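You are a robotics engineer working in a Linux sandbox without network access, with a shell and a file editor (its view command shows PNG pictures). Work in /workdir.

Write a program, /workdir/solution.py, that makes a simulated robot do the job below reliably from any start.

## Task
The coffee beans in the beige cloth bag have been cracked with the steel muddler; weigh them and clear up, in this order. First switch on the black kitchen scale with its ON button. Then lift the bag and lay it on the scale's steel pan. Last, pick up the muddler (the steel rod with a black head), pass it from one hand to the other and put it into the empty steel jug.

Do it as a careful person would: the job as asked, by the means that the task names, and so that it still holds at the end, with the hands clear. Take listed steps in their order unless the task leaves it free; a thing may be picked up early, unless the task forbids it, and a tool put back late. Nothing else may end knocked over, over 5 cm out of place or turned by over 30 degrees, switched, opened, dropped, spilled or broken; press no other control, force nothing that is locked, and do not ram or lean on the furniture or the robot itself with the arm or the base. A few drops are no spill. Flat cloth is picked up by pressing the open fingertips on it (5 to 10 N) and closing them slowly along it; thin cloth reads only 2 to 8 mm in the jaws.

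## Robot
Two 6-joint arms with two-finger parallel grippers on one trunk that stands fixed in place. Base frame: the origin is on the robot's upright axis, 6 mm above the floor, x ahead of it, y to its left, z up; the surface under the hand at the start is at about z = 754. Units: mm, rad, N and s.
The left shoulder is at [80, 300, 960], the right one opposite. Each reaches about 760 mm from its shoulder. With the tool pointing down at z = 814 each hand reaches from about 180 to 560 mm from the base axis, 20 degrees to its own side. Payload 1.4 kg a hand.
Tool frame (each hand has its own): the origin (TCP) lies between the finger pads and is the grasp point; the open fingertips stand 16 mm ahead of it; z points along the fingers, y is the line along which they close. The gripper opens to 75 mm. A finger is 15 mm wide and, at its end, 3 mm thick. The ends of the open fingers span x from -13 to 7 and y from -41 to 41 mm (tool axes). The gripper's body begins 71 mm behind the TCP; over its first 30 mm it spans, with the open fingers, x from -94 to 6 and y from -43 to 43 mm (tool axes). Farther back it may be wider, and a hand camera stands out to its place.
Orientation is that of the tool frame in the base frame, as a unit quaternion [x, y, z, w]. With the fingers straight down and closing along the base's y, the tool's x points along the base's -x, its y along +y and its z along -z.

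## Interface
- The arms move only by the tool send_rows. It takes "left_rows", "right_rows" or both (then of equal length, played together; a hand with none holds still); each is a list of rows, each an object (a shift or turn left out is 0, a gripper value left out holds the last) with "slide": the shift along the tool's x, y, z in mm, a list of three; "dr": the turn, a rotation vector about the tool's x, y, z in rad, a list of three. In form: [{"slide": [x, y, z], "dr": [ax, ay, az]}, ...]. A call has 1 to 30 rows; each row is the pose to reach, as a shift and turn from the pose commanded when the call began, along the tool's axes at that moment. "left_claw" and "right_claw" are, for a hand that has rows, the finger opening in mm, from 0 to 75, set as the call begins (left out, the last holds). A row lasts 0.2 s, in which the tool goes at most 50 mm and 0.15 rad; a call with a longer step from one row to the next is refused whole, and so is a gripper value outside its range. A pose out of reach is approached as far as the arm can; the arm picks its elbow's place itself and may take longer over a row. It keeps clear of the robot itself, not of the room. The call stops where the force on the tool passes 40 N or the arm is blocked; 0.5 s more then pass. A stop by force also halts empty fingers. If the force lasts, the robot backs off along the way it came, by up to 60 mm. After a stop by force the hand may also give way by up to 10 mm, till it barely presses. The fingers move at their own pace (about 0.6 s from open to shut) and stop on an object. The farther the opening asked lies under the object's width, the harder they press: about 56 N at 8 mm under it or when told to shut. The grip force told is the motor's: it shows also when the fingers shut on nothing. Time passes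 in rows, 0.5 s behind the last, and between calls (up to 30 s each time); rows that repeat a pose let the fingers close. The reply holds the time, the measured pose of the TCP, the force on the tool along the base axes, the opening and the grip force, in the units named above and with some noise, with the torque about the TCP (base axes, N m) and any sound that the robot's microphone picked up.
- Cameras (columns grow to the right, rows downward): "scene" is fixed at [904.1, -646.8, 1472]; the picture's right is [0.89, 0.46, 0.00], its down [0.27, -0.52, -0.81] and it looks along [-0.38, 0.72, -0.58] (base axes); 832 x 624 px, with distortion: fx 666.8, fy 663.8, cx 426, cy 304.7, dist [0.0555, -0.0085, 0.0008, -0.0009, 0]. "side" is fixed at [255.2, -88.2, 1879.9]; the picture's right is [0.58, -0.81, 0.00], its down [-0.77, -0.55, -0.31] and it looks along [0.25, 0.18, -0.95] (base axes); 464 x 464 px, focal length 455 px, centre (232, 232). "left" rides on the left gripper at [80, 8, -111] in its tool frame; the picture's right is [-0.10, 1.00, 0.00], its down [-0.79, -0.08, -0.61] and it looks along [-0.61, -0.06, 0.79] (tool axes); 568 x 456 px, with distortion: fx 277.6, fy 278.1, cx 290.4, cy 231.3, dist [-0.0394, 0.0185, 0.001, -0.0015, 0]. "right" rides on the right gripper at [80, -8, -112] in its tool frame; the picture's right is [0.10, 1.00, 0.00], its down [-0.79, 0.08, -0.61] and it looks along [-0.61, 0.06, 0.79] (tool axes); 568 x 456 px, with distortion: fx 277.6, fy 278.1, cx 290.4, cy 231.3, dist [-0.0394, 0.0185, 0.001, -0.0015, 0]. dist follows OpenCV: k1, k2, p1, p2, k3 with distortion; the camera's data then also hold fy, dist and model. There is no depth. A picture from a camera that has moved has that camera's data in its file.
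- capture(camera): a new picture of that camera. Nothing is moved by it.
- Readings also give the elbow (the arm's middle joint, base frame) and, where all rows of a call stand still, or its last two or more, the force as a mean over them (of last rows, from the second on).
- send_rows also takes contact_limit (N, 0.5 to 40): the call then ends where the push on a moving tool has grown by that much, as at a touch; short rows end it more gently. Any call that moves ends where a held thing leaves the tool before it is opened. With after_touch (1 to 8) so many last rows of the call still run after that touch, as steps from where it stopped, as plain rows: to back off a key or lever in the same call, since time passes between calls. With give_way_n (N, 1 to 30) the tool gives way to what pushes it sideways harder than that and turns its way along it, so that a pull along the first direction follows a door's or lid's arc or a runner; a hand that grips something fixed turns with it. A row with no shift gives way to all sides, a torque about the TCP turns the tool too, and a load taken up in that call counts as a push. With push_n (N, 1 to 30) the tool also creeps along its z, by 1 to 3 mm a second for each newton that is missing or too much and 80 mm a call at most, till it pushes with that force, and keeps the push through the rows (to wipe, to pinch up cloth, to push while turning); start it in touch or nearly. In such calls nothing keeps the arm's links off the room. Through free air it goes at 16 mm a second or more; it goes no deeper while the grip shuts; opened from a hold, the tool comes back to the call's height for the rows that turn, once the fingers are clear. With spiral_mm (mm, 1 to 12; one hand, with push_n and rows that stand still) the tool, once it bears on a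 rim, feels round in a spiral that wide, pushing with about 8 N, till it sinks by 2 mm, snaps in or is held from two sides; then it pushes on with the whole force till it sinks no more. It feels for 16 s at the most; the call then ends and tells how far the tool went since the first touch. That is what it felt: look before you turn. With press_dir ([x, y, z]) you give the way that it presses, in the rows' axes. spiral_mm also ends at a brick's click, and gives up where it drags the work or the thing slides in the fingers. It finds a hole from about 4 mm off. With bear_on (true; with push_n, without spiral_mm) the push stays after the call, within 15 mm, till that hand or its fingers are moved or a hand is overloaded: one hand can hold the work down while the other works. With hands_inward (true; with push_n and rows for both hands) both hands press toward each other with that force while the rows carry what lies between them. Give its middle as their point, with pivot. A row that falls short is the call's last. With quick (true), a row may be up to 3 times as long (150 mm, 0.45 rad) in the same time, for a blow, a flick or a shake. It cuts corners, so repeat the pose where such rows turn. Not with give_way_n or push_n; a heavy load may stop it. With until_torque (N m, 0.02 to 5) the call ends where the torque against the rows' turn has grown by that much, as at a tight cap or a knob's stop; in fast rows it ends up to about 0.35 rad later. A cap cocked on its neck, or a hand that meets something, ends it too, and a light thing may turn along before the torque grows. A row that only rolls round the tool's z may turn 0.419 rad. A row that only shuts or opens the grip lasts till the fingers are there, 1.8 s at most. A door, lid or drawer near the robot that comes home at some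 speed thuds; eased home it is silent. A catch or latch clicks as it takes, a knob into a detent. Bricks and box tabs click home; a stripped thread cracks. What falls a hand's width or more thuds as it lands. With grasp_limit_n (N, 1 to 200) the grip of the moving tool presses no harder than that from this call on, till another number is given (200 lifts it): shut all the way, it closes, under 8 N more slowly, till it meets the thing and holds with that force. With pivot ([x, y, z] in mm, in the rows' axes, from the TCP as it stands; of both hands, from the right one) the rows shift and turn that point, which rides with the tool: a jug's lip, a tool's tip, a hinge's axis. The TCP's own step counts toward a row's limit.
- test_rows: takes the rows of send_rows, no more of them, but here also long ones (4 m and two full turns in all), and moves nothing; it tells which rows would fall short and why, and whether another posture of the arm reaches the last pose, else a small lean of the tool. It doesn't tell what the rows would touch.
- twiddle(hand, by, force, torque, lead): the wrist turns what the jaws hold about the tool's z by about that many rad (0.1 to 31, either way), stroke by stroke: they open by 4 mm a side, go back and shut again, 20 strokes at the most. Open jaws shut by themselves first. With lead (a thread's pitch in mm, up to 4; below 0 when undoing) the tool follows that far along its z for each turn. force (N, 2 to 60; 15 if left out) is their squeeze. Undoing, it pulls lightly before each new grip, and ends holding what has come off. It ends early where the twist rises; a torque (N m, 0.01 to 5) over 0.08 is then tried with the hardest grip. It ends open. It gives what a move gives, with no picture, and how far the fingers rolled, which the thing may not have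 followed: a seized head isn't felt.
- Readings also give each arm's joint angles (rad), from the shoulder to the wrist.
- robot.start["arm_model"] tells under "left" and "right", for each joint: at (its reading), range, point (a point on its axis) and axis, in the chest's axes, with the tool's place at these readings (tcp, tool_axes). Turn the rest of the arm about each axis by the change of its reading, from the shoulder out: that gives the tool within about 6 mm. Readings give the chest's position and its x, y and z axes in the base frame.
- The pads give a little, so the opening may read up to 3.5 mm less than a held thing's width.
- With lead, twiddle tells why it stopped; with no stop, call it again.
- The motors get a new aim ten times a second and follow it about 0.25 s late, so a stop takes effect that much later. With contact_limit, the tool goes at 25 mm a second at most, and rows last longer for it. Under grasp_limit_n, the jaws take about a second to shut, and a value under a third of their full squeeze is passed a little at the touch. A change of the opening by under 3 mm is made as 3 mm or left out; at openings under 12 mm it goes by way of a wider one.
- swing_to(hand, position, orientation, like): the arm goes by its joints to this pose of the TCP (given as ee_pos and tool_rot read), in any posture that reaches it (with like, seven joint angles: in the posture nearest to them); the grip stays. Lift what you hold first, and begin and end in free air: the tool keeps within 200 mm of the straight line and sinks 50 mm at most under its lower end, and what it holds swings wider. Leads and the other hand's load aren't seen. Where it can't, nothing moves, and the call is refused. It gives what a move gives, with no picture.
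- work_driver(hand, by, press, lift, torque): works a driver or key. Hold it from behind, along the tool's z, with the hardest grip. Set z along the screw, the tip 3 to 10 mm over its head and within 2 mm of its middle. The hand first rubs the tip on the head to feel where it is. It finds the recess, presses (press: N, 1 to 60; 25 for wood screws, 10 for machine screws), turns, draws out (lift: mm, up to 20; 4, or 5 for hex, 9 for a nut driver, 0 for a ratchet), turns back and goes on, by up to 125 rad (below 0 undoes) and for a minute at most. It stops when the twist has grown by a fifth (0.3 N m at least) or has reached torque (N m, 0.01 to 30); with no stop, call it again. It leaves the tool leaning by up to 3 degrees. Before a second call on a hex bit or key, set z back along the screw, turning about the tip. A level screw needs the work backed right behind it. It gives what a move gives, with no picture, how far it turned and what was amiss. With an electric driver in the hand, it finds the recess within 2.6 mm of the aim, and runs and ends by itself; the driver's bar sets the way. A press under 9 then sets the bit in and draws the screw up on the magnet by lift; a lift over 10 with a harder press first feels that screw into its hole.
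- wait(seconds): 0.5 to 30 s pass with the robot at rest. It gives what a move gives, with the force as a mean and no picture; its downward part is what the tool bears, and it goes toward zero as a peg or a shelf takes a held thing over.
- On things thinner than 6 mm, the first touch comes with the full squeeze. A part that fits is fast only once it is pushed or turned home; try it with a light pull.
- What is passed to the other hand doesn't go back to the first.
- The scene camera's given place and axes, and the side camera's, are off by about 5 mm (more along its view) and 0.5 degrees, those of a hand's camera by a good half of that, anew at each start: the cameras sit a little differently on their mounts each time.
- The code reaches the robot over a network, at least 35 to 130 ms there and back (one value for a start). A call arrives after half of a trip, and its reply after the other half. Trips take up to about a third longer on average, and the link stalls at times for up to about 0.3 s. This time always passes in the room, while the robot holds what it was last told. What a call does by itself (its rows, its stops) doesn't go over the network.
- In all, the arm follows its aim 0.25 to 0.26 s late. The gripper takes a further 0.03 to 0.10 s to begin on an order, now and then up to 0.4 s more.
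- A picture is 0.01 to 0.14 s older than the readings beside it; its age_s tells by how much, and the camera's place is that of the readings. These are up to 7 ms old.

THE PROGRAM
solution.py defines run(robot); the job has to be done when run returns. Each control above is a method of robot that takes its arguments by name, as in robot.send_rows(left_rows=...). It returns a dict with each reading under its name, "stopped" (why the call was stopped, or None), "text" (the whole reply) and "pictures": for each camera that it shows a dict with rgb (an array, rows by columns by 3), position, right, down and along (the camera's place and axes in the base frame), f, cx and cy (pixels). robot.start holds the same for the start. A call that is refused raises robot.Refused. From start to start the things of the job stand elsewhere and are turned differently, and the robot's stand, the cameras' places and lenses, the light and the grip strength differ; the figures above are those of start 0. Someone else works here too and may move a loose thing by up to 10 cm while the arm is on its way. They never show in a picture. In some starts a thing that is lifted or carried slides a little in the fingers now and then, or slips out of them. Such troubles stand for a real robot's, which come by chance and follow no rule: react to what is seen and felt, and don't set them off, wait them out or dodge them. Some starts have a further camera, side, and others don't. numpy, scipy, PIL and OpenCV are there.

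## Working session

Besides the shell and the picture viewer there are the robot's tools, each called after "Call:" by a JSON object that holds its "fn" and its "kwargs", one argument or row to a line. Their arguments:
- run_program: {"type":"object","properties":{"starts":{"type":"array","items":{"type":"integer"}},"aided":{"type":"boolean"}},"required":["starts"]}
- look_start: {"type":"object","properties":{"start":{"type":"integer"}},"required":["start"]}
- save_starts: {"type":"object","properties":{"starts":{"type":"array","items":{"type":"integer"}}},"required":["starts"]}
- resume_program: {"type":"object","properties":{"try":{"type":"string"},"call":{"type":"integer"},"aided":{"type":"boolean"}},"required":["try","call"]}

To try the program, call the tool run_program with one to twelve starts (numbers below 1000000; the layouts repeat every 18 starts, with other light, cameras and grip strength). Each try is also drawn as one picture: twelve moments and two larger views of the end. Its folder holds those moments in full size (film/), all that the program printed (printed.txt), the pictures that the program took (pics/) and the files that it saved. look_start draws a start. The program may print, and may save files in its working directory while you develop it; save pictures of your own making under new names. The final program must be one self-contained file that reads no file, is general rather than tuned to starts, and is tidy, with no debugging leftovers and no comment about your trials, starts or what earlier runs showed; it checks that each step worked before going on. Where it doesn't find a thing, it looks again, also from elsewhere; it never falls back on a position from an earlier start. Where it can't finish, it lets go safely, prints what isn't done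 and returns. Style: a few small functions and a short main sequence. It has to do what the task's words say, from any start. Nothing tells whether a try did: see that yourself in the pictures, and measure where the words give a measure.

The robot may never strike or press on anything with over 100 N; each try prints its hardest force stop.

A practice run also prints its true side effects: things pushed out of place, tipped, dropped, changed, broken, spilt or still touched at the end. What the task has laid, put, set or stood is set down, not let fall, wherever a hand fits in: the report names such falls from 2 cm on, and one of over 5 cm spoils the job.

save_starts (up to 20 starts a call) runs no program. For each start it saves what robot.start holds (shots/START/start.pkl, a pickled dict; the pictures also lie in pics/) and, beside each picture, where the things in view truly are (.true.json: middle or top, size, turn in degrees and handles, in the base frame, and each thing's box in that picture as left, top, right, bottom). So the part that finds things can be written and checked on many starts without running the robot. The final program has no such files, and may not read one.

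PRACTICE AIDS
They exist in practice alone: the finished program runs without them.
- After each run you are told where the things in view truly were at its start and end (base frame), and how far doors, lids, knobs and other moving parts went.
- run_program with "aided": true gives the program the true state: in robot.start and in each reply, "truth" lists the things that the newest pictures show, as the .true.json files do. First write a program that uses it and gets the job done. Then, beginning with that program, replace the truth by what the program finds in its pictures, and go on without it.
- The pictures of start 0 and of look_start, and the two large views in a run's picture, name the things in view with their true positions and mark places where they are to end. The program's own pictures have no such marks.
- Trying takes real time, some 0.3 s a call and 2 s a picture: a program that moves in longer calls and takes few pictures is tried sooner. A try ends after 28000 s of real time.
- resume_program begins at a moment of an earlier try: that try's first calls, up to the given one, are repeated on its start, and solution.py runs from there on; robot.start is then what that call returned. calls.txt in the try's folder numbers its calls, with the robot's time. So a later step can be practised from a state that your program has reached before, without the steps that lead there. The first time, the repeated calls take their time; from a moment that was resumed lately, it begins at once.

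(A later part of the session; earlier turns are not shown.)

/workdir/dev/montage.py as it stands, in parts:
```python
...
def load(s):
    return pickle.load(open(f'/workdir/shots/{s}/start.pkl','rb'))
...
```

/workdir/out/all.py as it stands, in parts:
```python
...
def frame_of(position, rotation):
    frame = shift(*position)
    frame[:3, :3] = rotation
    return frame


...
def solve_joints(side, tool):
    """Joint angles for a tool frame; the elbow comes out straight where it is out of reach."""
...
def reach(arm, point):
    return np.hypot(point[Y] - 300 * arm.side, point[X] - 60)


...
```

Call:
{"fn": "run_program", "kwargs": {
  "starts": [110,128,146,135,153,132,134,142,137,141,129,133],
  "aided": true
}}

```text
start 110: the program ran to its end; ended at 244 s after 144 calls; force stops 0; side effects: none; picture: runs/028_start110/film.png
truly, at the start (base frame, mm): power button middle [227.0, -178.0, 770.0], slid to -0.0 (shut 0.0, open 1.0); cloth bag middle [695.0, -394.0, 784.0]; scale pan top [263.0, -291.0, 777.0], turned -138.0 degrees; steel muddler middle [147.0, -521.0, 766.0], turned -138.0 degrees; steel milk jug middle [474.0, -133.0, 808.0], turned 8.0 degrees; kitchen scale middle [243.0, -268.0, 765.0], turned -138.0 degrees; tare button middle [156.0, -242.0, 770.0], slid to -0.0 (shut 0.0, open 1.0); drawstring middle [697.0, -294.0, 761.0]; clear plastic cup middle [456.0, -615.0, 803.0], turned -118.0 degrees; round wooden board middle [669.0, -443.0, 766.0], turned -138.0 degrees; filter plate middle [439.0, -735.0, 875.0], turned -138.0 degrees; coffee drip filter middle [439.0, -735.0, 919.0], turned -138.0 degrees; measuring jug middle [431.0, -717.0, 812.0], turned 112.0 degrees; filter lid middle [439.0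, -735.0, 975.0], turned -138.0 degrees
truly, at the end (base frame, mm): power button middle [227.0, -178.0, 770.0], slid to -0.0 (shut 0.0, open 1.0); cloth bag middle [268.0, -315.0, 794.0]; scale pan top [263.0, -291.0, 777.0], turned -138.0 degrees; steel muddler middle [147.0, -521.0, 766.0], turned -138.0 degrees; steel milk jug middle [474.0, -133.0, 808.0], turned 8.0 degrees; kitchen scale middle [243.0, -268.0, 765.0], turned -138.0 degrees; drawstring middle [230.0, -226.0, 781.0]; tare button middle [156.0, -242.0, 770.0], slid to -0.0 (shut 0.0, open 1.0); clear plastic cup middle [456.0, -615.0, 803.0], turned -118.0 degrees
truly, parts that move: power button slides from 0 (shut) to 1 (open) mm: -0 at the start, -0 to 1.1 on the way, -0 at the end; tare button slides from 0 (shut) to 1 (open) mm: -0 at the start, -0 to -0 on the way, -0 at the end; wire clasp turns from 0 (shut) to 100 (open) degrees: -0 at the start, -0 to -0 on the way, -0 at the end; swing stopper turns from 0 (shut) to 110 (open) degrees: 0 at the start, 0 to 0 on the way, 0 at the end; frother button slides from 0 (shut) to 1 (open) mm: -0 at the start, -0 to -0 on the way, -0 at the end; whisk turns from 0 (shut) to 360 (open) degrees: 0.1 at the start, 0.1 to 0.1 on the way, 0.1 at the end
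weigh_bag: the right arm fell short
weigh_bag: the right arm fell short
weigh_bag: the right arm fell short
weigh_bag: the right arm fell short
weigh_bag: the right arm fell short
weigh_bag: the right arm fell short
weigh_bag: the right arm fell short
park: the right arm fell short
park: the right arm fell short
Not done: lay the bag on the pan; pass the muddler over and put it into the jug

start 128: the program ran to its end; ended at 348 s after 209 calls; force stops 0; side effects: none; picture: runs/028_start128/film.png
truly, at the start (base frame, mm): power button middle [227.0, -178.0, 770.0], slid to -0.0 (shut 0.0, open 1.0); cloth bag middle [695.0, -394.0, 784.0]; scale pan top [263.0, -291.0, 777.0], turned -138.0 degrees; steel muddler middle [147.0, -521.0, 766.0], turned -138.0 degrees; steel milk jug middle [474.0, -133.0, 808.0], turned 8.0 degrees; kitchen scale middle [243.0, -268.0, 765.0], turned -138.0 degrees; tare button middle [156.0, -242.0, 770.0], slid to -0.0 (shut 0.0, open 1.0); drawstring middle [697.0, -294.0, 761.0]; clear plastic cup middle [456.0, -615.0, 803.0], turned -118.0 degrees; round wooden board middle [669.0, -443.0, 766.0], turned -138.0 degrees; filter plate middle [439.0, -735.0, 875.0], turned -138.0 degrees; coffee drip filter middle [439.0, -735.0, 919.0], turned -138.0 degrees; measuring jug middle [431.0, -717.0, 812.0], turned 112.0 degrees; filter lid middle [439.0, -735.0, 975.0], turned -138.0 degrees
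truly, at the end (base frame, mm): power button middle [227.0, -178.0, 770.0], slid to -0.0 (shut 0.0, open 1.0); cloth bag middle [273.0, -307.0, 794.0]; scale pan top [263.0, -291.0, 777.0], turned -138.0 degrees; steel muddler middle [443.0, -119.0, 863.0], turned -122.0 degrees; steel milk jug middle [473.0, -133.0, 808.0], turned 7.0 degrees; kitchen scale middle [243.0, -268.0, 765.0], turned -138.0 degrees; drawstring middle [235.0, -221.0, 782.0]; tare button middle [156.0, -242.0, 770.0], slid to -0.0 (shut 0.0, open 1.0); clear plastic cup middle [456.0, -615.0, 803.0], turned -118.0 degrees; filter lid middle [439.0, -735.0, 975.0], turned -138.0 degrees; coffee drip filter middle [439.0, -735.0, 919.0], turned -138.0 degrees; filter plate middle [439.0, -735.0, 875.0], turned -138.0 degrees; measuring jug middle [431.0, -717.0, 812.0], turned 112.0 degrees
truly, parts that move: power button slides from 0 (shut) to 1 (open) mm: -0 at the start, -0 to 1.2 on the way, -0 at the end; tare button slides from 0 (shut) to 1 (open) mm: -0 at the start, -0 to -0 on the way, -0 at the end; wire clasp turns from 0 (shut) to 100 (open) degrees: -0 at the start, -0 to -0 on the way, -0 at the end; swing stopper turns from 0 (shut) to 110 (open) degrees: 0 at the start, 0 to 0 on the way, 0 at the end; frother button slides from 0 (shut) to 1 (open) mm: -0 at the start, -0 to -0 on the way, -0 at the end
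Done.

start 146: the program ran to its end; ended at 216 s after 136 calls; force stops 0; side effects: none; picture: runs/028_start146/film.png
truly, at the start (base frame, mm): power button middle [227.0, -178.0, 770.0], slid to -0.0 (shut 0.0, open 1.0); cloth bag middle [695.0, -394.0, 784.0]; scale pan top [263.0, -291.0, 777.0], turned -138.0 degrees; steel muddler middle [147.0, -521.0, 766.0], turned -138.0 degrees; steel milk jug middle [474.0, -133.0, 808.0], turned 8.0 degrees; kitchen scale middle [243.0, -268.0, 765.0], turned -138.0 degrees; drawstring middle [697.0, -294.0, 761.0]; clear plastic cup middle [456.0, -615.0, 803.0], turned -118.0 degrees; round wooden board middle [669.0, -443.0, 766.0], turned -138.0 degrees; filter plate middle [439.0, -735.0, 875.0], turned -138.0 degrees; coffee drip filter middle [439.0, -735.0, 919.0], turned -138.0 degrees; measuring jug middle [431.0, -717.0, 812.0], turned 112.0 degrees; filter lid middle [439.0, -735.0, 975.0], turned -138.0 degrees
truly, at the end (base frame, mm): power button middle [227.0, -178.0, 770.0], slid to -0.0 (shut 0.0, open 1.0); cloth bag middle [273.0, -298.0, 792.0]; scale pan top [263.0, -291.0, 777.0], turned -138.0 degrees; steel muddler middle [147.0, -521.0, 766.0], turned -138.0 degrees; steel milk jug middle [474.0, -133.0, 808.0], turned 8.0 degrees; kitchen scale middle [243.0, -268.0, 765.0], turned -138.0 degrees; drawstring middle [244.0, -210.0, 781.0]; tare button middle [156.0, -242.0, 770.0], slid to -0.0 (shut 0.0, open 1.0); clear plastic cup middle [456.0, -615.0, 803.0], turned -118.0 degrees
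truly, parts that move: power button slides from 0 (shut) to 1 (open) mm: -0 at the start, -0 to 0.8 on the way, -0 at the end; tare button slides from 0 (shut) to 1 (open) mm: -0 at the start, -0 to -0 on the way, -0 at the end; wire clasp turns from 0 (shut) to 100 (open) degrees: -0 at the start, -0 to -0 on the way, -0 at the end; swing stopper turns from 0 (shut) to 110 (open) degrees: 0 at the start, 0 to 0 on the way, 0 at the end; frother button slides from 0 (shut) to 1 (open) mm: -0 at the start, -0 to -0 on the way, -0 at the end
weigh_bag: the right arm fell short
weigh_bag: the right arm fell short
weigh_bag: the right arm fell short
weigh_bag: the right arm fell short
weigh_bag: the right arm fell short
weigh_bag: the right arm fell short
weigh_bag: the right arm fell short
park: the right arm fell short
park: the right arm fell short
Not done: lay the bag on the pan; pass the muddler over and put it into the jug

start 135: the program ran to its end; ended at 329 s after 203 calls; force stops 0; side effects: none; picture: runs/028_start135/film.png
truly, at the start (base frame, mm): power button middle [273.0, -173.0, 773.0], slid to -0.0 (shut 0.0, open 1.0); cloth bag middle [742.0, -386.0, 787.0]; scale pan top [309.0, -286.0, 781.0], turned -138.0 degrees; steel muddler middle [194.0, -517.0, 769.0], turned -138.0 degrees; steel milk jug middle [431.0, -194.0, 812.0], turned -55.0 degrees; kitchen scale middle [289.0, -263.0, 769.0], turned -138.0 degrees; tare button middle [202.0, -237.0, 773.0], slid to -0.0 (shut 0.0, open 1.0); clear plastic cup middle [505.0, -609.0, 806.0], turned -118.0 degrees; drawstring middle [744.0, -286.0, 764.0]; round wooden board middle [716.0, -435.0, 769.0], turned -138.0 degrees; filter plate middle [488.0, -729.0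, 879.0], turned -138.0 degrees; coffee drip filter middle [488.0, -729.0, 922.0], turned -138.0 degrees; measuring jug middle [480.0, -711.0, 815.0], turned 112.0 degrees; filter lid middle [488.0, -729.0, 978.0], turned -138.0 degrees
truly, at the end (base frame, mm): power button middle [273.0, -173.0, 773.0], slid to -0.0 (shut 0.0, open 1.0); cloth bag middle [333.0, -294.0, 799.0]; scale pan top [309.0, -286.0, 781.0], turned -138.0 degrees; steel muddler middle [408.0, -160.0, 859.0], turned -121.0 degrees; steel milk jug middle [431.0, -194.0, 812.0], turned -55.0 degrees; drawstring middle [263.0, -281.0, 788.0]; kitchen scale middle [289.0, -263.0, 769.0], turned -138.0 degrees; tare button middle [202.0, -237.0, 773.0], slid to -0.0 (shut 0.0, open 1.0); clear plastic cup middle [505.0, -609.0, 806.0], turned -118.0 degrees; filter lid middle [488.0, -729.0, 978.0], turned -138.0 degrees; coffee drip filter middle [488.0, -729.0, 922.0], turned -138.0 degrees; filter plate middle [488.0, -729.0, 879.0], turned -138.0 degrees; measuring jug middle [480.0, -711.0, 815.0], turned 112.0 degrees
truly, parts that move: power button slides from 0 (shut) to 1 (open) mm: -0 at the start, -0 to 1.2 on the way, -0 at the end; tare button slides from 0 (shut) to 1 (open) mm: -0 at the start, -0 to -0 on the way, -0 at the end; wire clasp turns from 0 (shut) to 100 (open) degrees: -0 at the start, -0 to -0 on the way, -0 at the end; swing stopper turns from 0 (shut) to 110 (open) degrees: 0 at the start, 0 to 0 on the way, 0 at the end; frother button slides from 0 (shut) to 1 (open) mm: -0 at the start, -0 to -0 on the way, -0 at the end; whisk turns from 0 (shut) to 360 (open) degrees: 0.1 at the start, 0.1 to 0.1 on the way, 0.1 at the end
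put_away: the muddler has turned in the fingers
Done.

start 153: the program ran to its end; ended at 317 s after 190 calls; force stops 0; side effects: none; picture: runs/028_start153/film.png
truly, at the start (base frame, mm): power button middle [273.0, -173.0, 773.0], slid to -0.0 (shut 0.0, open 1.0); cloth bag middle [742.0, -386.0, 787.0]; scale pan top [309.0, -286.0, 781.0], turned -138.0 degrees; steel muddler middle [194.0, -517.0, 769.0], turned -138.0 degrees; steel milk jug middle [431.0, -194.0, 812.0], turned -55.0 degrees; kitchen scale middle [289.0, -263.0, 769.0], turned -138.0 degrees; tare button middle [202.0, -237.0, 773.0], slid to -0.0 (shut 0.0, open 1.0); clear plastic cup middle [505.0, -609.0, 806.0], turned -118.0 degrees; drawstring middle [744.0, -286.0, 764.0]; round wooden board middle [716.0, -435.0, 769.0], turned -138.0 degrees; filter plate middle [488.0, -729.0, 879.0], turned -138.0 degrees; coffee drip filter middle [488.0, -729.0, 922.0], turned -138.0 degrees; measuring jug middle [480.0, -711.0, 815.0], turned 112.0 degrees; filter lid middle [488.0, -729.0, 978.0], turned -138.0 degrees
truly, at the end (base frame, mm): power button middle [273.0, -173.0, 773.0], slid to -0.0 (shut 0.0, open 1.0); cloth bag middle [328.0, -289.0, 796.0]; scale pan top [309.0, -286.0, 781.0], turned -138.0 degrees; steel muddler middle [406.0, -158.0, 863.0], turned -131.0 degrees; steel milk jug middle [431.0, -193.0, 812.0], turned -56.0 degrees; drawstring middle [249.0, -276.0, 786.0]; kitchen scale middle [289.0, -263.0, 769.0], turned -138.0 degrees; tare button middle [202.0, -237.0, 773.0], slid to -0.0 (shut 0.0, open 1.0); clear plastic cup middle [505.0, -609.0, 806.0], turned -118.0 degrees; filter lid middle [488.0, -729.0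, 978.0], turned -138.0 degrees; coffee drip filter middle [488.0, -729.0, 922.0], turned -138.0 degrees; filter plate middle [488.0, -729.0, 879.0], turned -138.0 degrees; measuring jug middle [480.0, -711.0, 815.0], turned 112.0 degrees
truly, parts that move: power button slides from 0 (shut) to 1 (open) mm: -0 at the start, -0 to 1.2 on the way, -0 at the end; tare button slides from 0 (shut) to 1 (open) mm: -0 at the start, -0 to -0 on the way, -0 at the end; wire clasp turns from 0 (shut) to 100 (open) degrees: -0 at the start, -0 to -0 on the way, -0 at the end; swing stopper turns from 0 (shut) to 110 (open) degrees: 0 at the start, 0 to 0 on the way, 0 at the end; frother button slides from 0 (shut) to 1 (open) mm: -0 at the start, -0 to -0 on the way, -0 at the end
Done.

start 132: the program ran to its end; ended at 313 s after 189 calls; force stops 0; side effects: none; picture: runs/028_start132/film.png
truly, at the start (base frame, mm): power button middle [279.0, -149.0, 782.0], slid to -0.0 (shut 0.0, open 1.0); cloth bag middle [734.0, -390.0, 796.0]; scale pan top [308.0, -263.0, 789.0], turned -142.0 degrees; steel muddler middle [180.0, -487.0, 778.0], turned -142.0 degrees; steel milk jug middle [426.0, -89.0, 820.0], turned 98.0 degrees; kitchen scale middle [290.0, -239.0, 777.0], turned -142.0 degrees; tare button middle [204.0, -208.0, 782.0], slid to -0.0 (shut 0.0, open 1.0); clear plastic cup middle [484.0, -598.0, 815.0], turned -122.0 degrees; round wooden board middle [705.0, -437.0, 778.0], turned -142.0 degrees; drawstring middle [742.0, -290.0, 773.0]; filter plate middle [459.0, -717.0, 887.0], turned -142.0 degrees; measuring jug middle [453.0, -698.0, 824.0], turned 108.0 degrees; coffee drip filter middle [459.0, -717.0, 931.0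], turned -142.0 degrees; filter lid middle [459.0, -717.0, 987.0], turned -142.0 degrees
truly, at the end (base frame, mm): power button middle [279.0, -149.0, 782.0], slid to -0.0 (shut 0.0, open 1.0); cloth bag middle [305.0, -265.0, 805.0]; scale pan top [308.0, -263.0, 789.0], turned -142.0 degrees; steel muddler middle [412.0, -94.0, 875.0], turned -129.0 degrees; steel milk jug middle [426.0, -89.0, 820.0], turned 98.0 degrees; kitchen scale middle [290.0, -239.0, 777.0], turned -142.0 degrees; tare button middle [204.0, -208.0, 782.0], slid to -0.0 (shut 0.0, open 1.0); drawstring middle [393.0, -222.0, 781.0]; clear plastic cup middle [484.0, -598.0, 815.0], turned -122.0 degrees; filter lid middle [459.0, -717.0, 987.0], turned -142.0 degrees; coffee drip filter middle [459.0, -717.0, 931.0], turned -142.0 degrees; filter plate middle [459.0, -717.0, 887.0], turned -142.0 degrees; measuring jug middle [453.0, -698.0, 824.0], turned 108.0 degrees; blue-handled spoon middle [148.0, -804.0, 853.0], turned 38.0 degrees; grey plastic tub middle [31.0, -736.0, 826.0], turned -142.0 degrees
truly, parts that move: power button slides from 0 (shut) to 1 (open) mm: -0 at the start, -0 to 1.2 on the way, -0 at the end; tare button slides from 0 (shut) to 1 (open) mm: -0 at the start, -0 to -0 on the way, -0 at the end; wire clasp turns from 0 (shut) to 100 (open) degrees: -0 at the start, -0 to -0 on the way, -0 at the end; swing stopper turns from 0 (shut) to 110 (open) degrees: 0 at the start, 0 to 0 on the way, 0 at the end
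Done.

start 134: the program ran to its end; ended at 373 s after 238 calls; force stops 0; side effects: none; picture: runs/028_start134/film.png
truly, at the start (base frame, mm): power button middle [188.0, 334.0, 782.0], slid to -0.0 (shut 0.0, open 1.0); cloth bag middle [408.0, 799.0, 795.0]; scale pan top [301.0, 368.0, 789.0], turned -49.0 degrees; steel muddler middle [530.0, 250.0, 777.0], turned -49.0 degrees; steel milk jug middle [78.0, 577.0, 820.0], turned -143.0 degrees; kitchen scale middle [278.0, 349.0, 777.0], turned -49.0 degrees; tare button middle [251.0, 261.0, 782.0], slid to -0.0 (shut 0.0, open 1.0); tall glass middle [681.0, -282.0, 840.0], turned -49.0 degrees; clear plastic cup middle [627.0, 559.0, 814.0], turned -29.0 degrees; filter plate middle [747.0, 540.0, 887.0], turned -49.0 degrees; measuring jug middle [729.0, 533.0, 824.0], turned -159.0 degrees; coffee drip filter middle [747.0, 540.0, 930.0], turned -49.0 degrees; filter lid middle [747.0, 540.0, 987.0], turned -49.0 degrees; grey plastic tub middle [786.0, 112.0, 826.0], turned -49.0 degrees
truly, at the end (base frame, mm): power button middle [188.0, 334.0, 782.0], slid to -0.0 (shut 0.0, open 1.0); cloth bag middle [321.0, 349.0, 807.0]; scale pan top [301.0, 368.0, 789.0], turned -49.0 degrees; steel muddler middle [90.0, 567.0, 874.0], turned 11.0 degrees; steel milk jug middle [78.0, 577.0, 820.0], turned -143.0 degrees; kitchen scale middle [278.0, 349.0, 777.0], turned -49.0 degrees; tare button middle [251.0, 261.0, 782.0], slid to -0.0 (shut 0.0, open 1.0)
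truly, parts that move: power button slides from 0 (shut) to 1 (open) mm: -0 at the start, -0 to 1.2 on the way, -0 at the end; tare button slides from 0 (shut) to 1 (open) mm: -0 at the start, -0 to -0 on the way, -0 at the end; wire clasp turns from 0 (shut) to 100 (open) degrees: -0 at the start, -0 to -0 on the way, -0 at the end; swing stopper turns from 0 (shut) to 110 (open) degrees: 0 at the start, 0 to 0 on the way, 0 at the end; frother button slides from 0 (shut) to 1 (open) mm: -0 at the start, -0 to -0 on the way, -0 at the end; whisk turns from 0 (shut) to 360 (open) degrees: 0.1 at the start, 0.1 to 0.1 on the way, 0.1 at the end
Done.

start 142: the program ran to its end; ended at 410 s after 235 calls; force stops 0; side effects: none; picture: runs/028_start142/film.png
truly, at the start (base frame, mm): power button middle [274.0, -199.0, 783.0], slid to -0.0 (shut 0.0, open 1.0); cloth bag middle [750.0, -396.0, 797.0]; scale pan top [314.0, -310.0, 790.0], turned -136.0 degrees; steel muddler middle [207.0, -545.0, 779.0], turned -136.0 degrees; steel milk jug middle [606.0, -56.0, 821.0], turned -169.0 degrees; kitchen scale middle [293.0, -288.0, 778.0], turned -136.0 degrees; tare button middle [205.0, -265.0, 783.0], slid to -0.0 (shut 0.0, open 1.0); clear plastic cup middle [520.0, -627.0, 816.0], turned -116.0 degrees; drawstring middle [748.0, -296.0, 774.0]; round wooden board middle [725.0, -446.0, 779.0], turned -136.0 degrees
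truly, at the end (base frame, mm): power button middle [274.0, -199.0, 783.0], slid to -0.0 (shut 0.0, open 1.0); cloth bag middle [317.0, -317.0, 806.0]; scale pan top [314.0, -310.0, 790.0], turned -136.0 degrees; steel muddler middle [605.0, -42.0, 876.0], turned -118.0 degrees; steel milk jug middle [606.0, -56.0, 821.0], turned -169.0 degrees; kitchen scale middle [293.0, -288.0, 778.0], turned -136.0 degrees; tare button middle [205.0, -265.0, 783.0], slid to -0.0 (shut 0.0, open 1.0); drawstring middle [395.0, -263.0, 780.0]; clear plastic cup middle [520.0, -627.0, 816.0], turned -116.0 degrees; filter lid middle [507.0, -747.0, 988.0], turned -136.0 degrees; coffee drip filter middle [507.0, -747.0, 932.0], turned -136.0 degrees
truly, parts that move: power button slides from 0 (shut) to 1 (open) mm: -0 at the start, -0 to 1.2 on the way, -0 at the end; tare button slides from 0 (shut) to 1 (open) mm: -0 at the start, -0 to -0 on the way, -0 at the end; kettle lid turns from 0 (shut) to 82 (open) degrees: -0 at the start, -0 to -0 on the way, -0 at the end; wire clasp turns from 0 (shut) to 100 (open) degrees: -0 at the start, -0 to -0 on the way, -0 at the end; swing stopper turns from 0 (shut) to 110 (open) degrees: 0 at the start, 0 to 0 on the way, 0 at the end; frother button slides from 0 (shut) to 1 (open) mm: -0 at the start, -0 to -0 on the way, -0 at the end
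Done.

start 137: the program ran to its end; ended at 360 s after 214 calls; force stops 0; side effects: none; picture: runs/028_start137/film.png
truly, at the start (base frame, mm): power button middle [274.0, -147.0, 771.0], slid to -0.0 (shut 0.0, open 1.0); cloth bag middle [770.0, -285.0, 785.0]; scale pan top [327.0, -253.0, 778.0], turned -129.0 degrees; steel muddler middle [249.0, -499.0, 767.0], turned -129.0 degrees; steel milk jug middle [554.0, 35.0, 809.0], turned 12.0 degrees; kitchen scale middle [304.0, -234.0, 766.0], turned -129.0 degrees; tare button middle [213.0, -222.0, 771.0], slid to -0.0 (shut 0.0, open 1.0); clear plastic cup middle [570.0, -542.0, 804.0], turned -109.0 degrees; round wooden board middle [752.0, -338.0, 767.0], turned -129.0 degrees; drawstring middle [756.0, -186.0, 762.0]; filter plate middle [572.0, -663.0, 876.0], turned -129.0 degrees; coffee drip filter middle [572.0, -663.0, 920.0], turned -129.0 degrees; measuring jug middle [562.0, -647.0, 813.0], turned 121.0 degrees; filter lid middle [572.0, -663.0, 976.0], turned -129.0 degrees
truly, at the end (base frame, mm): power button middle [274.0, -147.0, 771.0], slid to -0.0 (shut 0.0, open 1.0); cloth bag middle [326.0, -258.0, 794.0]; scale pan top [327.0, -253.0, 778.0], turned -129.0 degrees; steel muddler middle [516.0, 41.0, 864.0], turned -118.0 degrees; steel milk jug middle [553.0, 36.0, 809.0], turned 12.0 degrees; tare button middle [213.0, -222.0, 771.0], slid to -0.0 (shut 0.0, open 1.0); kitchen scale middle [304.0, -234.0, 766.0], turned -129.0 degrees; drawstring middle [403.0, -200.0, 769.0]; clear plastic cup middle [570.0, -542.0, 804.0], turned -109.0 degrees; filter lid middle [572.0, -663.0, 976.0], turned -129.0 degrees; grey plastic tub middle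 [157.0, -775.0, 815.0], turned -129.0 degrees; coffee drip filter middle [572.0, -663.0, 920.0], turned -129.0 degrees; filter plate middle [572.0, -663.0, 876.0], turned -129.0 degrees; blue-handled spoon middle [287.0, -815.0, 842.0], turned 51.0 degrees
truly, parts that move: power button slides from 0 (shut) to 1 (open) mm: -0 at the start, -0 to 0.8 on the way, -0 at the end; tare button slides from 0 (shut) to 1 (open) mm: -0 at the start, -0 to -0 on the way, -0 at the end; wire clasp turns from 0 (shut) to 100 (open) degrees: -0 at the start, -0 to -0 on the way, -0 at the end; swing stopper turns from 0 (shut) to 110 (open) degrees: 0 at the start, 0 to 0 on the way, 0 at the end; frother button slides from 0 (shut) to 1 (open) mm: -0 at the start, -0 to -0 on the way, -0 at the end
Done.

start 141: the program ran to its end; ended at 344 s after 206 calls; force stops 0; side effects: none; picture: runs/028_start141/film.png
truly, at the start (base frame, mm): power button middle [340.0, -122.0, 775.0], slid to -0.0 (shut 0.0, open 1.0); cloth bag middle [829.0, -285.0, 789.0]; scale pan top [388.0, -230.0, 782.0], turned -132.0 degrees; steel muddler middle [297.0, -471.0, 771.0], turned -132.0 degrees; steel milk jug middle [541.0, 16.0, 813.0], turned -172.0 degrees; kitchen scale middle [366.0, -210.0, 770.0], turned -132.0 degrees; tare button middle [276.0, -193.0, 775.0], slid to -0.0 (shut 0.0, open 1.0); clear plastic cup middle [615.0, -531.0, 807.0], turned -112.0 degrees; filter plate middle [611.0, -652.0, 880.0], turned -132.0 degrees; coffee drip filter middle [611.0, -652.0, 923.0], turned -132.0 degrees; measuring jug middle [602.0, -635.0, 817.0], turned 118.0 degrees; filter lid middle [611.0, -652.0, 980.0], turned -132.0 degrees; round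 wooden board middle [808.0, -337.0, 771.0], turned -132.0 degrees
truly, at the end (base frame, mm): power button middle [340.0, -122.0, 775.0], slid to -0.0 (shut 0.0, open 1.0); cloth bag middle [390.0, -228.0, 794.0]; scale pan top [388.0, -230.0, 782.0], turned -132.0 degrees; steel muddler middle [540.0, 28.0, 867.0], turned -115.0 degrees; steel milk jug middle [541.0, 17.0, 813.0], turned -172.0 degrees; tare button middle [276.0, -193.0, 775.0], slid to -0.0 (shut 0.0, open 1.0); kitchen scale middle [366.0, -210.0, 770.0], turned -132.0 degrees; grey plastic tub middle [191.0, -742.0, 819.0], turned -132.0 degrees; drawstring middle [446.0, -159.0, 768.0]; blue-handled spoon middle [319.0, -789.0, 846.0], turned 48.0 degrees; long steel spoon middle [279.0, -803.0, 826.0], turned -132.0 degrees; clear plastic cup middle [615.0, -531.0, 807.0], turned -112.0 degrees; filter lid middle [611.0, -652.0, 980.0], turned -132.0 degrees
truly, parts that move: power button slides from 0 (shut) to 1 (open) mm: -0 at the start, -0 to 1.2 on the way, -0 at the end; tare button slides from 0 (shut) to 1 (open) mm: -0 at the start, -0 to -0 on the way, -0 at the end; wire clasp turns from 0 (shut) to 100 (open) degrees: -0 at the start, -0 to -0 on the way, -0 at the end; swing stopper turns from 0 (shut) to 110 (open) degrees: 0 at the start, 0 to 0 on the way, 0 at the end; frother button slides from 0 (shut) to 1 (open) mm: -0 at the start, -0 to -0 on the way, -0 at the end
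put_away: the muddler has turned in the fingers
Done.

start 129: the program ran to its end; ended at 322 s after 201 calls; force stops 0; side effects: none; picture: runs/028_start129/film.png
truly, at the start (base frame, mm): power button middle [281.0, 32.0, 777.0], slid to -0.0 (shut 0.0, open 1.0); cloth bag middle [741.0, 264.0, 791.0]; scale pan top [391.0, -10.0, 785.0], turned -87.0 degrees; steel muddler middle [499.0, -245.0, 773.0], turned -87.0 degrees; steel milk jug middle [393.0, 161.0, 816.0], turned 139.0 degrees; tare button middle [286.0, -64.0, 777.0], slid to -0.0 (shut 0.0, open 1.0); drawstring middle [663.0, 328.0, 768.0]; kitchen scale middle [361.0, -12.0, 773.0], turned -87.0 degrees; grey plastic tub middle [617.0, -511.0, 821.0], turned -87.0 degrees; long steel spoon middle [722.0, -491.0, 829.0], turned -87.0 degrees; blue-handled spoon middle [740.0, -453.0, 848.0], turned 93.0 degrees; dish rack middle [662.0, -573.0, 833.0], turned -87.0 degrees; milk frother middle [685.0, 573.0, 783.0], turned -64.0 degrees; round wooden board middle [762.0, 213.0, 773.0], turned -87.0 degrees; steel drain tray middle [664.0, -587.0, 769.0], turned -87.0 degrees; green plastic spoon middle [769.0, -448.0, 837.0], turned 93.0 degrees
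truly, at the end (base frame, mm): power button middle [281.0, 32.0, 777.0], slid to -0.0 (shut 0.0, open 1.0); cloth bag middle [394.0, -16.0, 803.0]; scale pan top [391.0, -10.0, 785.0], turned -87.0 degrees; steel muddler middle [387.0, 156.0, 870.0], turned -104.0 degrees; steel milk jug middle [393.0, 162.0, 816.0], turned 139.0 degrees; tall glass middle [292.0, -757.0, 836.0], turned -87.0 degrees; tare button middle [286.0, -64.0, 777.0], slid to -0.0 (shut 0.0, open 1.0); grey plastic tub middle [617.0, -511.0, 821.0], turned -87.0 degrees; drawstring middle [332.0, 14.0, 792.0]
truly, parts that move: power button slides from 0 (shut) to 1 (open) mm: -0 at the start, -0 to 1.2 on the way, -0 at the end; tare button slides from 0 (shut) to 1 (open) mm: -0 at the start, -0 to -0 on the way, -0 at the end; wire clasp turns from 0 (shut) to 100 (open) degrees: -0 at the start, -0 to -0 on the way, -0 at the end; frother button slides from 0 (shut) to 1 (open) mm: -0 at the start, -0 to -0 on the way, -0 at the end; swing stopper turns from 0 (shut) to 110 (open) degrees: 0 at the start, 0 to 0 on the way, 0 at the end; whisk turns from 0 (shut) to 360 (open) degrees: 0.1 at the start, 0.1 to 0.1 on the way, 0.1 at the end
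Done.

start 133: the program ran to its end; ended at 352 s after 216 calls; force stops 0; side effects: none; picture: runs/028_start133/film.png
truly, at the start (base frame, mm): power button middle [335.0, 29.0, 771.0], slid to -0.0 (shut 0.0, open 1.0); cloth bag middle [820.0, 204.0, 785.0]; scale pan top [440.0, -26.0, 778.0], turned -94.0 degrees; steel muddler middle [518.0, -272.0, 767.0], turned -94.0 degrees; steel milk jug middle [372.0, 179.0, 809.0], turned -20.0 degrees; tare button middle [329.0, -67.0, 771.0], slid to -0.0 (shut 0.0, open 1.0); kitchen scale middle [410.0, -24.0, 766.0], turned -94.0 degrees; grey plastic tub middle [603.0, -550.0, 815.0], turned -94.0 degrees; drawstring middle [751.0, 277.0, 762.0]; long steel spoon middle [709.0, -544.0, 822.0], turned -94.0 degrees; blue-handled spoon middle [732.0, -508.0, 842.0], turned 86.0 degrees; dish rack middle [640.0, -618.0, 827.0], turned -94.0 degrees; steel drain tray middle [641.0, -632.0, 762.0], turned -94.0 degrees
truly, at the end (base frame, mm): power button middle [335.0, 29.0, 771.0], slid to -0.0 (shut 0.0, open 1.0); cloth bag middle [436.0, -39.0, 796.0]; scale pan top [440.0, -26.0, 778.0], turned -94.0 degrees; steel muddler middle [330.0, 194.0, 863.0], turned -103.0 degrees; steel milk jug middle [372.0, 179.0, 809.0], turned -20.0 degrees; tall glass middle [251.0, -755.0, 829.0], turned -94.0 degrees; tare button middle [329.0, -67.0, 771.0], slid to -0.0 (shut 0.0, open 1.0); grey plastic tub middle [603.0, -550.0, 815.0], turned -94.0 degrees; drawstring middle [375.0, 19.0, 785.0]
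truly, parts that move: power button slides from 0 (shut) to 1 (open) mm: -0 at the start, -0 to 1.2 on the way, -0 at the end; tare button slides from 0 (shut) to 1 (open) mm: -0 at the start, -0 to -0 on the way, -0 at the end; wire clasp turns from 0 (shut) to 100 (open) degrees: -0 at the start, -0 to -0 on the way, -0 at the end; swing stopper turns from 0 (shut) to 110 (open) degrees: 0 at the start, 0 to 0 on the way, 0 at the end; whisk turns from 0 (shut) to 360 (open) degrees: 0.1 at the start, 0.1 to 0.1 on the way, 0.1 at the end
Done.
```

```bash
cd /workdir/dev; python3 - <<'E'
from off import *
import re
for s in (110,146):
    L,R=pickle.load(open(f'/workdir/runs/028_start{s}/log.pkl','rb'))
    first=min(i for i,(n,k,d) in enumerate(L) if 'out of reach' in d.get('text',''))
    for i,(n,k,d) in enumerate(L):
        if i<first-8 or i>first+7 or n=='capture': continue
        m=re.search(r'[^\n.]*out of reach[^\n]*',d['text'])
        q=solve_joints(-1,frame_of(d['right_ee_pos'],Rotation.from_quat(d['right_tool_rot']).as_matrix()))
        print(i,{a:(len(v) if 'rows' in a else v) for a,v in k.items()},d.get('right_ee_pos',''),q,d.get('right_finger_gap',''),d.get('stopped') or '',m.group(0)[:330] if m else '')
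E
```

```text
127 {'right_rows': 13} [259.8, -318.6, 817.5] [-0.07 -0.18  2.44  0.57 -0.04 -0.23] 72.2  
128 {'right_rows': 1, 'right_claw': 40} [262.7, -323.0, 820.5] [-0.08 -0.19  2.43  0.57 -0.02 -0.24] 41.0 stopped in row 1 (right hand): the held thing left the tool; the commanded pose is now the measured one 
129 {'right_rows': 1, 'right_claw': 72} [262.4, -322.2, 820.2] [-0.08 -0.19  2.43  0.58 -0.03 -0.24] 72.2  
130 {'right_rows': 9} [255.4, -319.2, 889.2] [-0.08 -0.36  2.24  0.97 -0.04 -0.23] 72.2  
132 {'right_rows': 13} [258.1, -319.0, 815.9] [-0.07 -0.18  2.44  0.57 -0.03 -0.23] 72.2  
133 {'right_rows': 1, 'right_claw': 40} [259.0, -321.9, 816.9] [-0.07 -0.18  2.44  0.57 -0.02 -0.23] 41.3  
134 {'right_rows': 1, 'right_claw': 72} [261.9, -322.8, 820.6] [-0.07 -0.19  2.43  0.58 -0.01 -0.23] 72.2  right hand out of reach, approached as far as the arm can: row 1 (row 1: the arm can't take that pose from this posture; short by 0.0 mm and 0.087 rad)
135 {'right_rows': 11} [250.4, -315.7, 856.4] [-0.03 -0.42  2.42  0.76  0.01 -0.2 ] 72.2  right hand out of reach, approached as far as the arm can: row 9 (row 9: the arm would meet the robot's body; short by 12.0 mm and 0.0 rad)
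136 {'left_rows': 29} [250.4, -315.8, 856.4] [-0.03 -0.42  2.42  0.76  0.01 -0.2 ] 72.2  
137 {'right_rows': 14} [250.4, -315.8, 856.4] [-0.03 -0.42  2.42  0.76  0.01 -0.2 ] 72.2  right hand out of reach, approached as far as the arm can: row 1 (row 1: the arm would meet the robot's body; short by 8.0 mm and 0.087 rad)
138 {'right_rows': 14} [250.4, -315.8, 856.4] [-0.03 -0.42  2.42  0.76  0.01 -0.2 ] 72.2  right hand out of reach, approached as far as the arm can: row 1 (row 1: the arm would meet the robot's body; short by 7.0 mm and 0.087 rad)
139 {'right_rows': 14} [250.4, -315.8, 856.4] [-0.03 -0.42  2.42  0.76  0.01 -0.2 ] 72.2  right hand out of reach, approached as far as the arm can: row 1 (row 1: the arm would meet the robot's body; short by 7.0 mm and 0.087 rad)
140 {'right_rows': 16} [250.4, -315.8, 856.4] [-0.03 -0.42  2.42  0.76  0.01 -0.2 ] 72.2  right hand out of reach, approached as far as the arm can: row 1 (row 1: the arm would meet the robot's body; short by 7.0 mm and 0.087 rad)
141 {'right_rows': 16} [250.4, -315.8, 856.4] [-0.03 -0.42  2.42  0.76  0.01 -0.2 ] 72.2  right hand out of reach, approached as far as the arm can: row 1 (row 1: the arm would meet the robot's body; short by 8.0 mm and 0.087 rad)
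114 {'right_rows': 6} [251.6, -316.2, 820.3] [-0.07 -0.2   2.44  0.62 -0.04 -0.23] 1.4  
115 {'right_rows': 1, 'right_claw': 40} [249.7, -316.8, 816.9] [-0.06 -0.2   2.45  0.61 -0.03 -0.23] 38.8  
116 {'right_rows': 1, 'right_claw': 72} [251.3, -317.0, 817.4] [-0.07 -0.2   2.45  0.6  -0.04 -0.24] 71.0  
117 {'right_rows': 10} [255.3, -316.3, 890.2] [-0.07 -0.36  2.23  0.98 -0.04 -0.23] 71.8  
119 {'right_rows': 13} [255.7, -317.1, 818.3] [-0.07 -0.19  2.44  0.59 -0.04 -0.24] 72.0  
120 {'right_rows': 1, 'right_claw': 40} [254.0, -315.7, 817.4] [-0.07 -0.19  2.44  0.59 -0.05 -0.24] 38.2  
121 {'right_rows': 1, 'right_claw': 72} [255.5, -315.5, 818.5] [-0.07 -0.19  2.44  0.59 -0.05 -0.23] 71.8  right hand out of reach, approached as far as the arm can: row 1 (row 1: the arm can't take that pose from this posture; short by 0.0 mm and 0.052 rad)
122 {'right_rows': 10} [251.8, -315.7, 891.4] [-0.07 -0.44  2.28  0.96 -0.05 -0.24] 72.0  
124 {'right_rows': 13} [256.4, -317.6, 819.0] [-0.08 -0.25  2.49  0.54 -0.05 -0.25] 72.2  
125 {'right_rows': 1, 'right_claw': 40} [256.3, -315.8, 818.0] [-0.07 -0.25  2.49  0.54 -0.06 -0.24] 38.4  
126 {'right_rows': 1, 'right_claw': 72} [258.4, -314.7, 819.9] [-0.07 -0.25  2.49  0.54 -0.06 -0.24] 71.8  right hand out of reach, approached as far as the arm can: row 1 (row 1: the arm can't take that pose from this posture; short by 0.0 mm and 0.07 rad)
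127 {'right_rows': 10} [249.1, -315.6, 859.7] [-0.08 -0.48  2.45  0.76 -0.06 -0.25] 72.0  right hand out of reach, approached as far as the arm can: row 8 (row 8: the arm would meet the robot's body; short by 13.0 mm and 0.0 rad)
128 {'left_rows': 29} [249.1, -315.6, 859.7] [-0.08 -0.48  2.45  0.76 -0.06 -0.25] 72.0  
```

```bash
cd /workdir/dev; sed -n 133,138p ../runs/028_start110/calls.txt | cut -c1-100; cat > ../solution.py <<'E'
import numpy as np
def run(robot):
    s=robot.start; print(s['right_ee_pos'],s['right_joint angles'])
    for d,like in (((0,0,0),0),((0,0,0),1),((15,0,10),1),((15,0,10),0)):
        try:
            k={'like':s['right_joint angles']} if like else {}
            s=robot.swing_to(hand='right',position=(np.array(s['right_ee_pos'])+d).tolist(),orientation=s['right_tool_rot'],**k)
            print(s['clock'],s['right_ee_pos'],s['right_joint angles'],s['stopped'],s['text'][:150])
        except robot.Refused as e: print('refused',str(e)[:200])
E
```

```text
133 222.8 s send_rows
134 224.9 s send_rows
135 227.3 s send_rows
136 234.1 s send_rows
137 235.3 s send_rows
138 236.6 s send_rows
```

Call:
{"fn": "resume_program", "kwargs": {
  "try": "028_start110",
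  "call": 135
}}

```text
start 110: the program ran to its end; ended at 230 s after 4 calls; force stops 0; side effects: none; picture: runs/029_start110/film.png
truly, at the start (base frame, mm): power button middle [227.0, -178.0, 770.0], slid to -0.0 (shut 0.0, open 1.0); cloth bag middle [695.0, -394.0, 784.0]; scale pan top [263.0, -291.0, 777.0], turned -138.0 degrees; steel muddler middle [147.0, -521.0, 766.0], turned -138.0 degrees; steel milk jug middle [474.0, -133.0, 808.0], turned 8.0 degrees; kitchen scale middle [243.0, -268.0, 765.0], turned -138.0 degrees; tare button middle [156.0, -242.0, 770.0], slid to -0.0 (shut 0.0, open 1.0); drawstring middle [697.0, -294.0, 761.0]; clear plastic cup middle [456.0, -615.0, 803.0], turned -118.0 degrees; round wooden board middle [669.0, -443.0, 766.0], turned -138.0 degrees; filter plate middle [439.0, -735.0, 875.0], turned -138.0 degrees; coffee drip filter middle [439.0, -735.0, 919.0], turned -138.0 degrees; measuring jug middle [431.0, -717.0, 812.0], turned 112.0 degrees; filter lid middle [439.0, -735.0, 975.0], turned -138.0 degrees
truly, at the end (base frame, mm): power button middle [227.0, -178.0, 770.0], slid to -0.0 (shut 0.0, open 1.0); cloth bag middle [268.0, -315.0, 794.0]; scale pan top [263.0, -291.0, 777.0], turned -138.0 degrees; steel muddler middle [147.0, -521.0, 766.0], turned -138.0 degrees; steel milk jug middle [474.0, -133.0, 808.0], turned 8.0 degrees; kitchen scale middle [243.0, -268.0, 765.0], turned -138.0 degrees; drawstring middle [230.0, -226.0, 781.0]; clear plastic cup middle [456.0, -615.0, 803.0], turned -118.0 degrees; round wooden board middle [669.0, -443.0, 766.0], turned -138.0 degrees; measuring jug middle [431.0, -717.0, 812.0], turned 112.0 degrees; filter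 plate middle [439.0, -735.0, 875.0], turned -138.0 degrees; coffee drip filter middle [439.0, -735.0, 919.0], turned -138.0 degrees
truly, parts that move: power button slides from 0 (shut) to 1 (open) mm: -0 at the start, -0 to 1.1 on the way, -0 at the end; tare button slides from 0 (shut) to 1 (open) mm: -0 at the start, -0 to -0 on the way, -0 at the end; wire clasp turns from 0 (shut) to 100 (open) degrees: -0 at the start, -0 to -0 on the way, -0 at the end; swing stopper turns from 0 (shut) to 110 (open) degrees: 0 at the start, 0 to 0 on the way, 0 at the end; whisk turns from 0 (shut) to 360 (open) degrees: 0.1 at the start, 0.1 to 0.1 on the way, 0.1 at the end
[250.5, -315.8, 856.6] [-0.03, -0.414, 0.0, 2.658, 0.52, 1.58, -0.201]
228.2 [250.1, -316.0, 856.3] [-0.03, -0.414, 0.0, 2.66, 0.522, 1.581, -0.202] None clock: 228.2
left_ee_pos: [265.2, -64.5, 945.2]
left_tool_rot: [0.837, 0.409, -0.198, 0.306]
left_ft_force: [0.0, 0.2, -0.2]
left_torque: [0.0, -0.03,
refused it found no way there; nothing moved
229.3 [264.7, -316.2, 864.8] [-0.028, -0.367, 0.0, 2.597, 0.531, 1.581, -0.202] None clock: 229.3
left_ee_pos: [265.2, -64.5, 945.2]
left_tool_rot: [0.837, 0.409, -0.198, 0.306]
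left_ft_force: [0.4, 0.1, -0.1]
left_torque: [0.0, -0.01,
230.1 [280.2, -316.4, 874.3] [-0.028, -0.316, 0.0, 2.525, 0.548, 1.581, -0.199] None clock: 230.1
left_ee_pos: [265.2, -64.5, 945.2]
left_tool_rot: [0.837, 0.409, -0.198, 0.306]
left_ft_force: [0.3, 0.8, -0.5]
left_torque: [-0.02, -0.0
```

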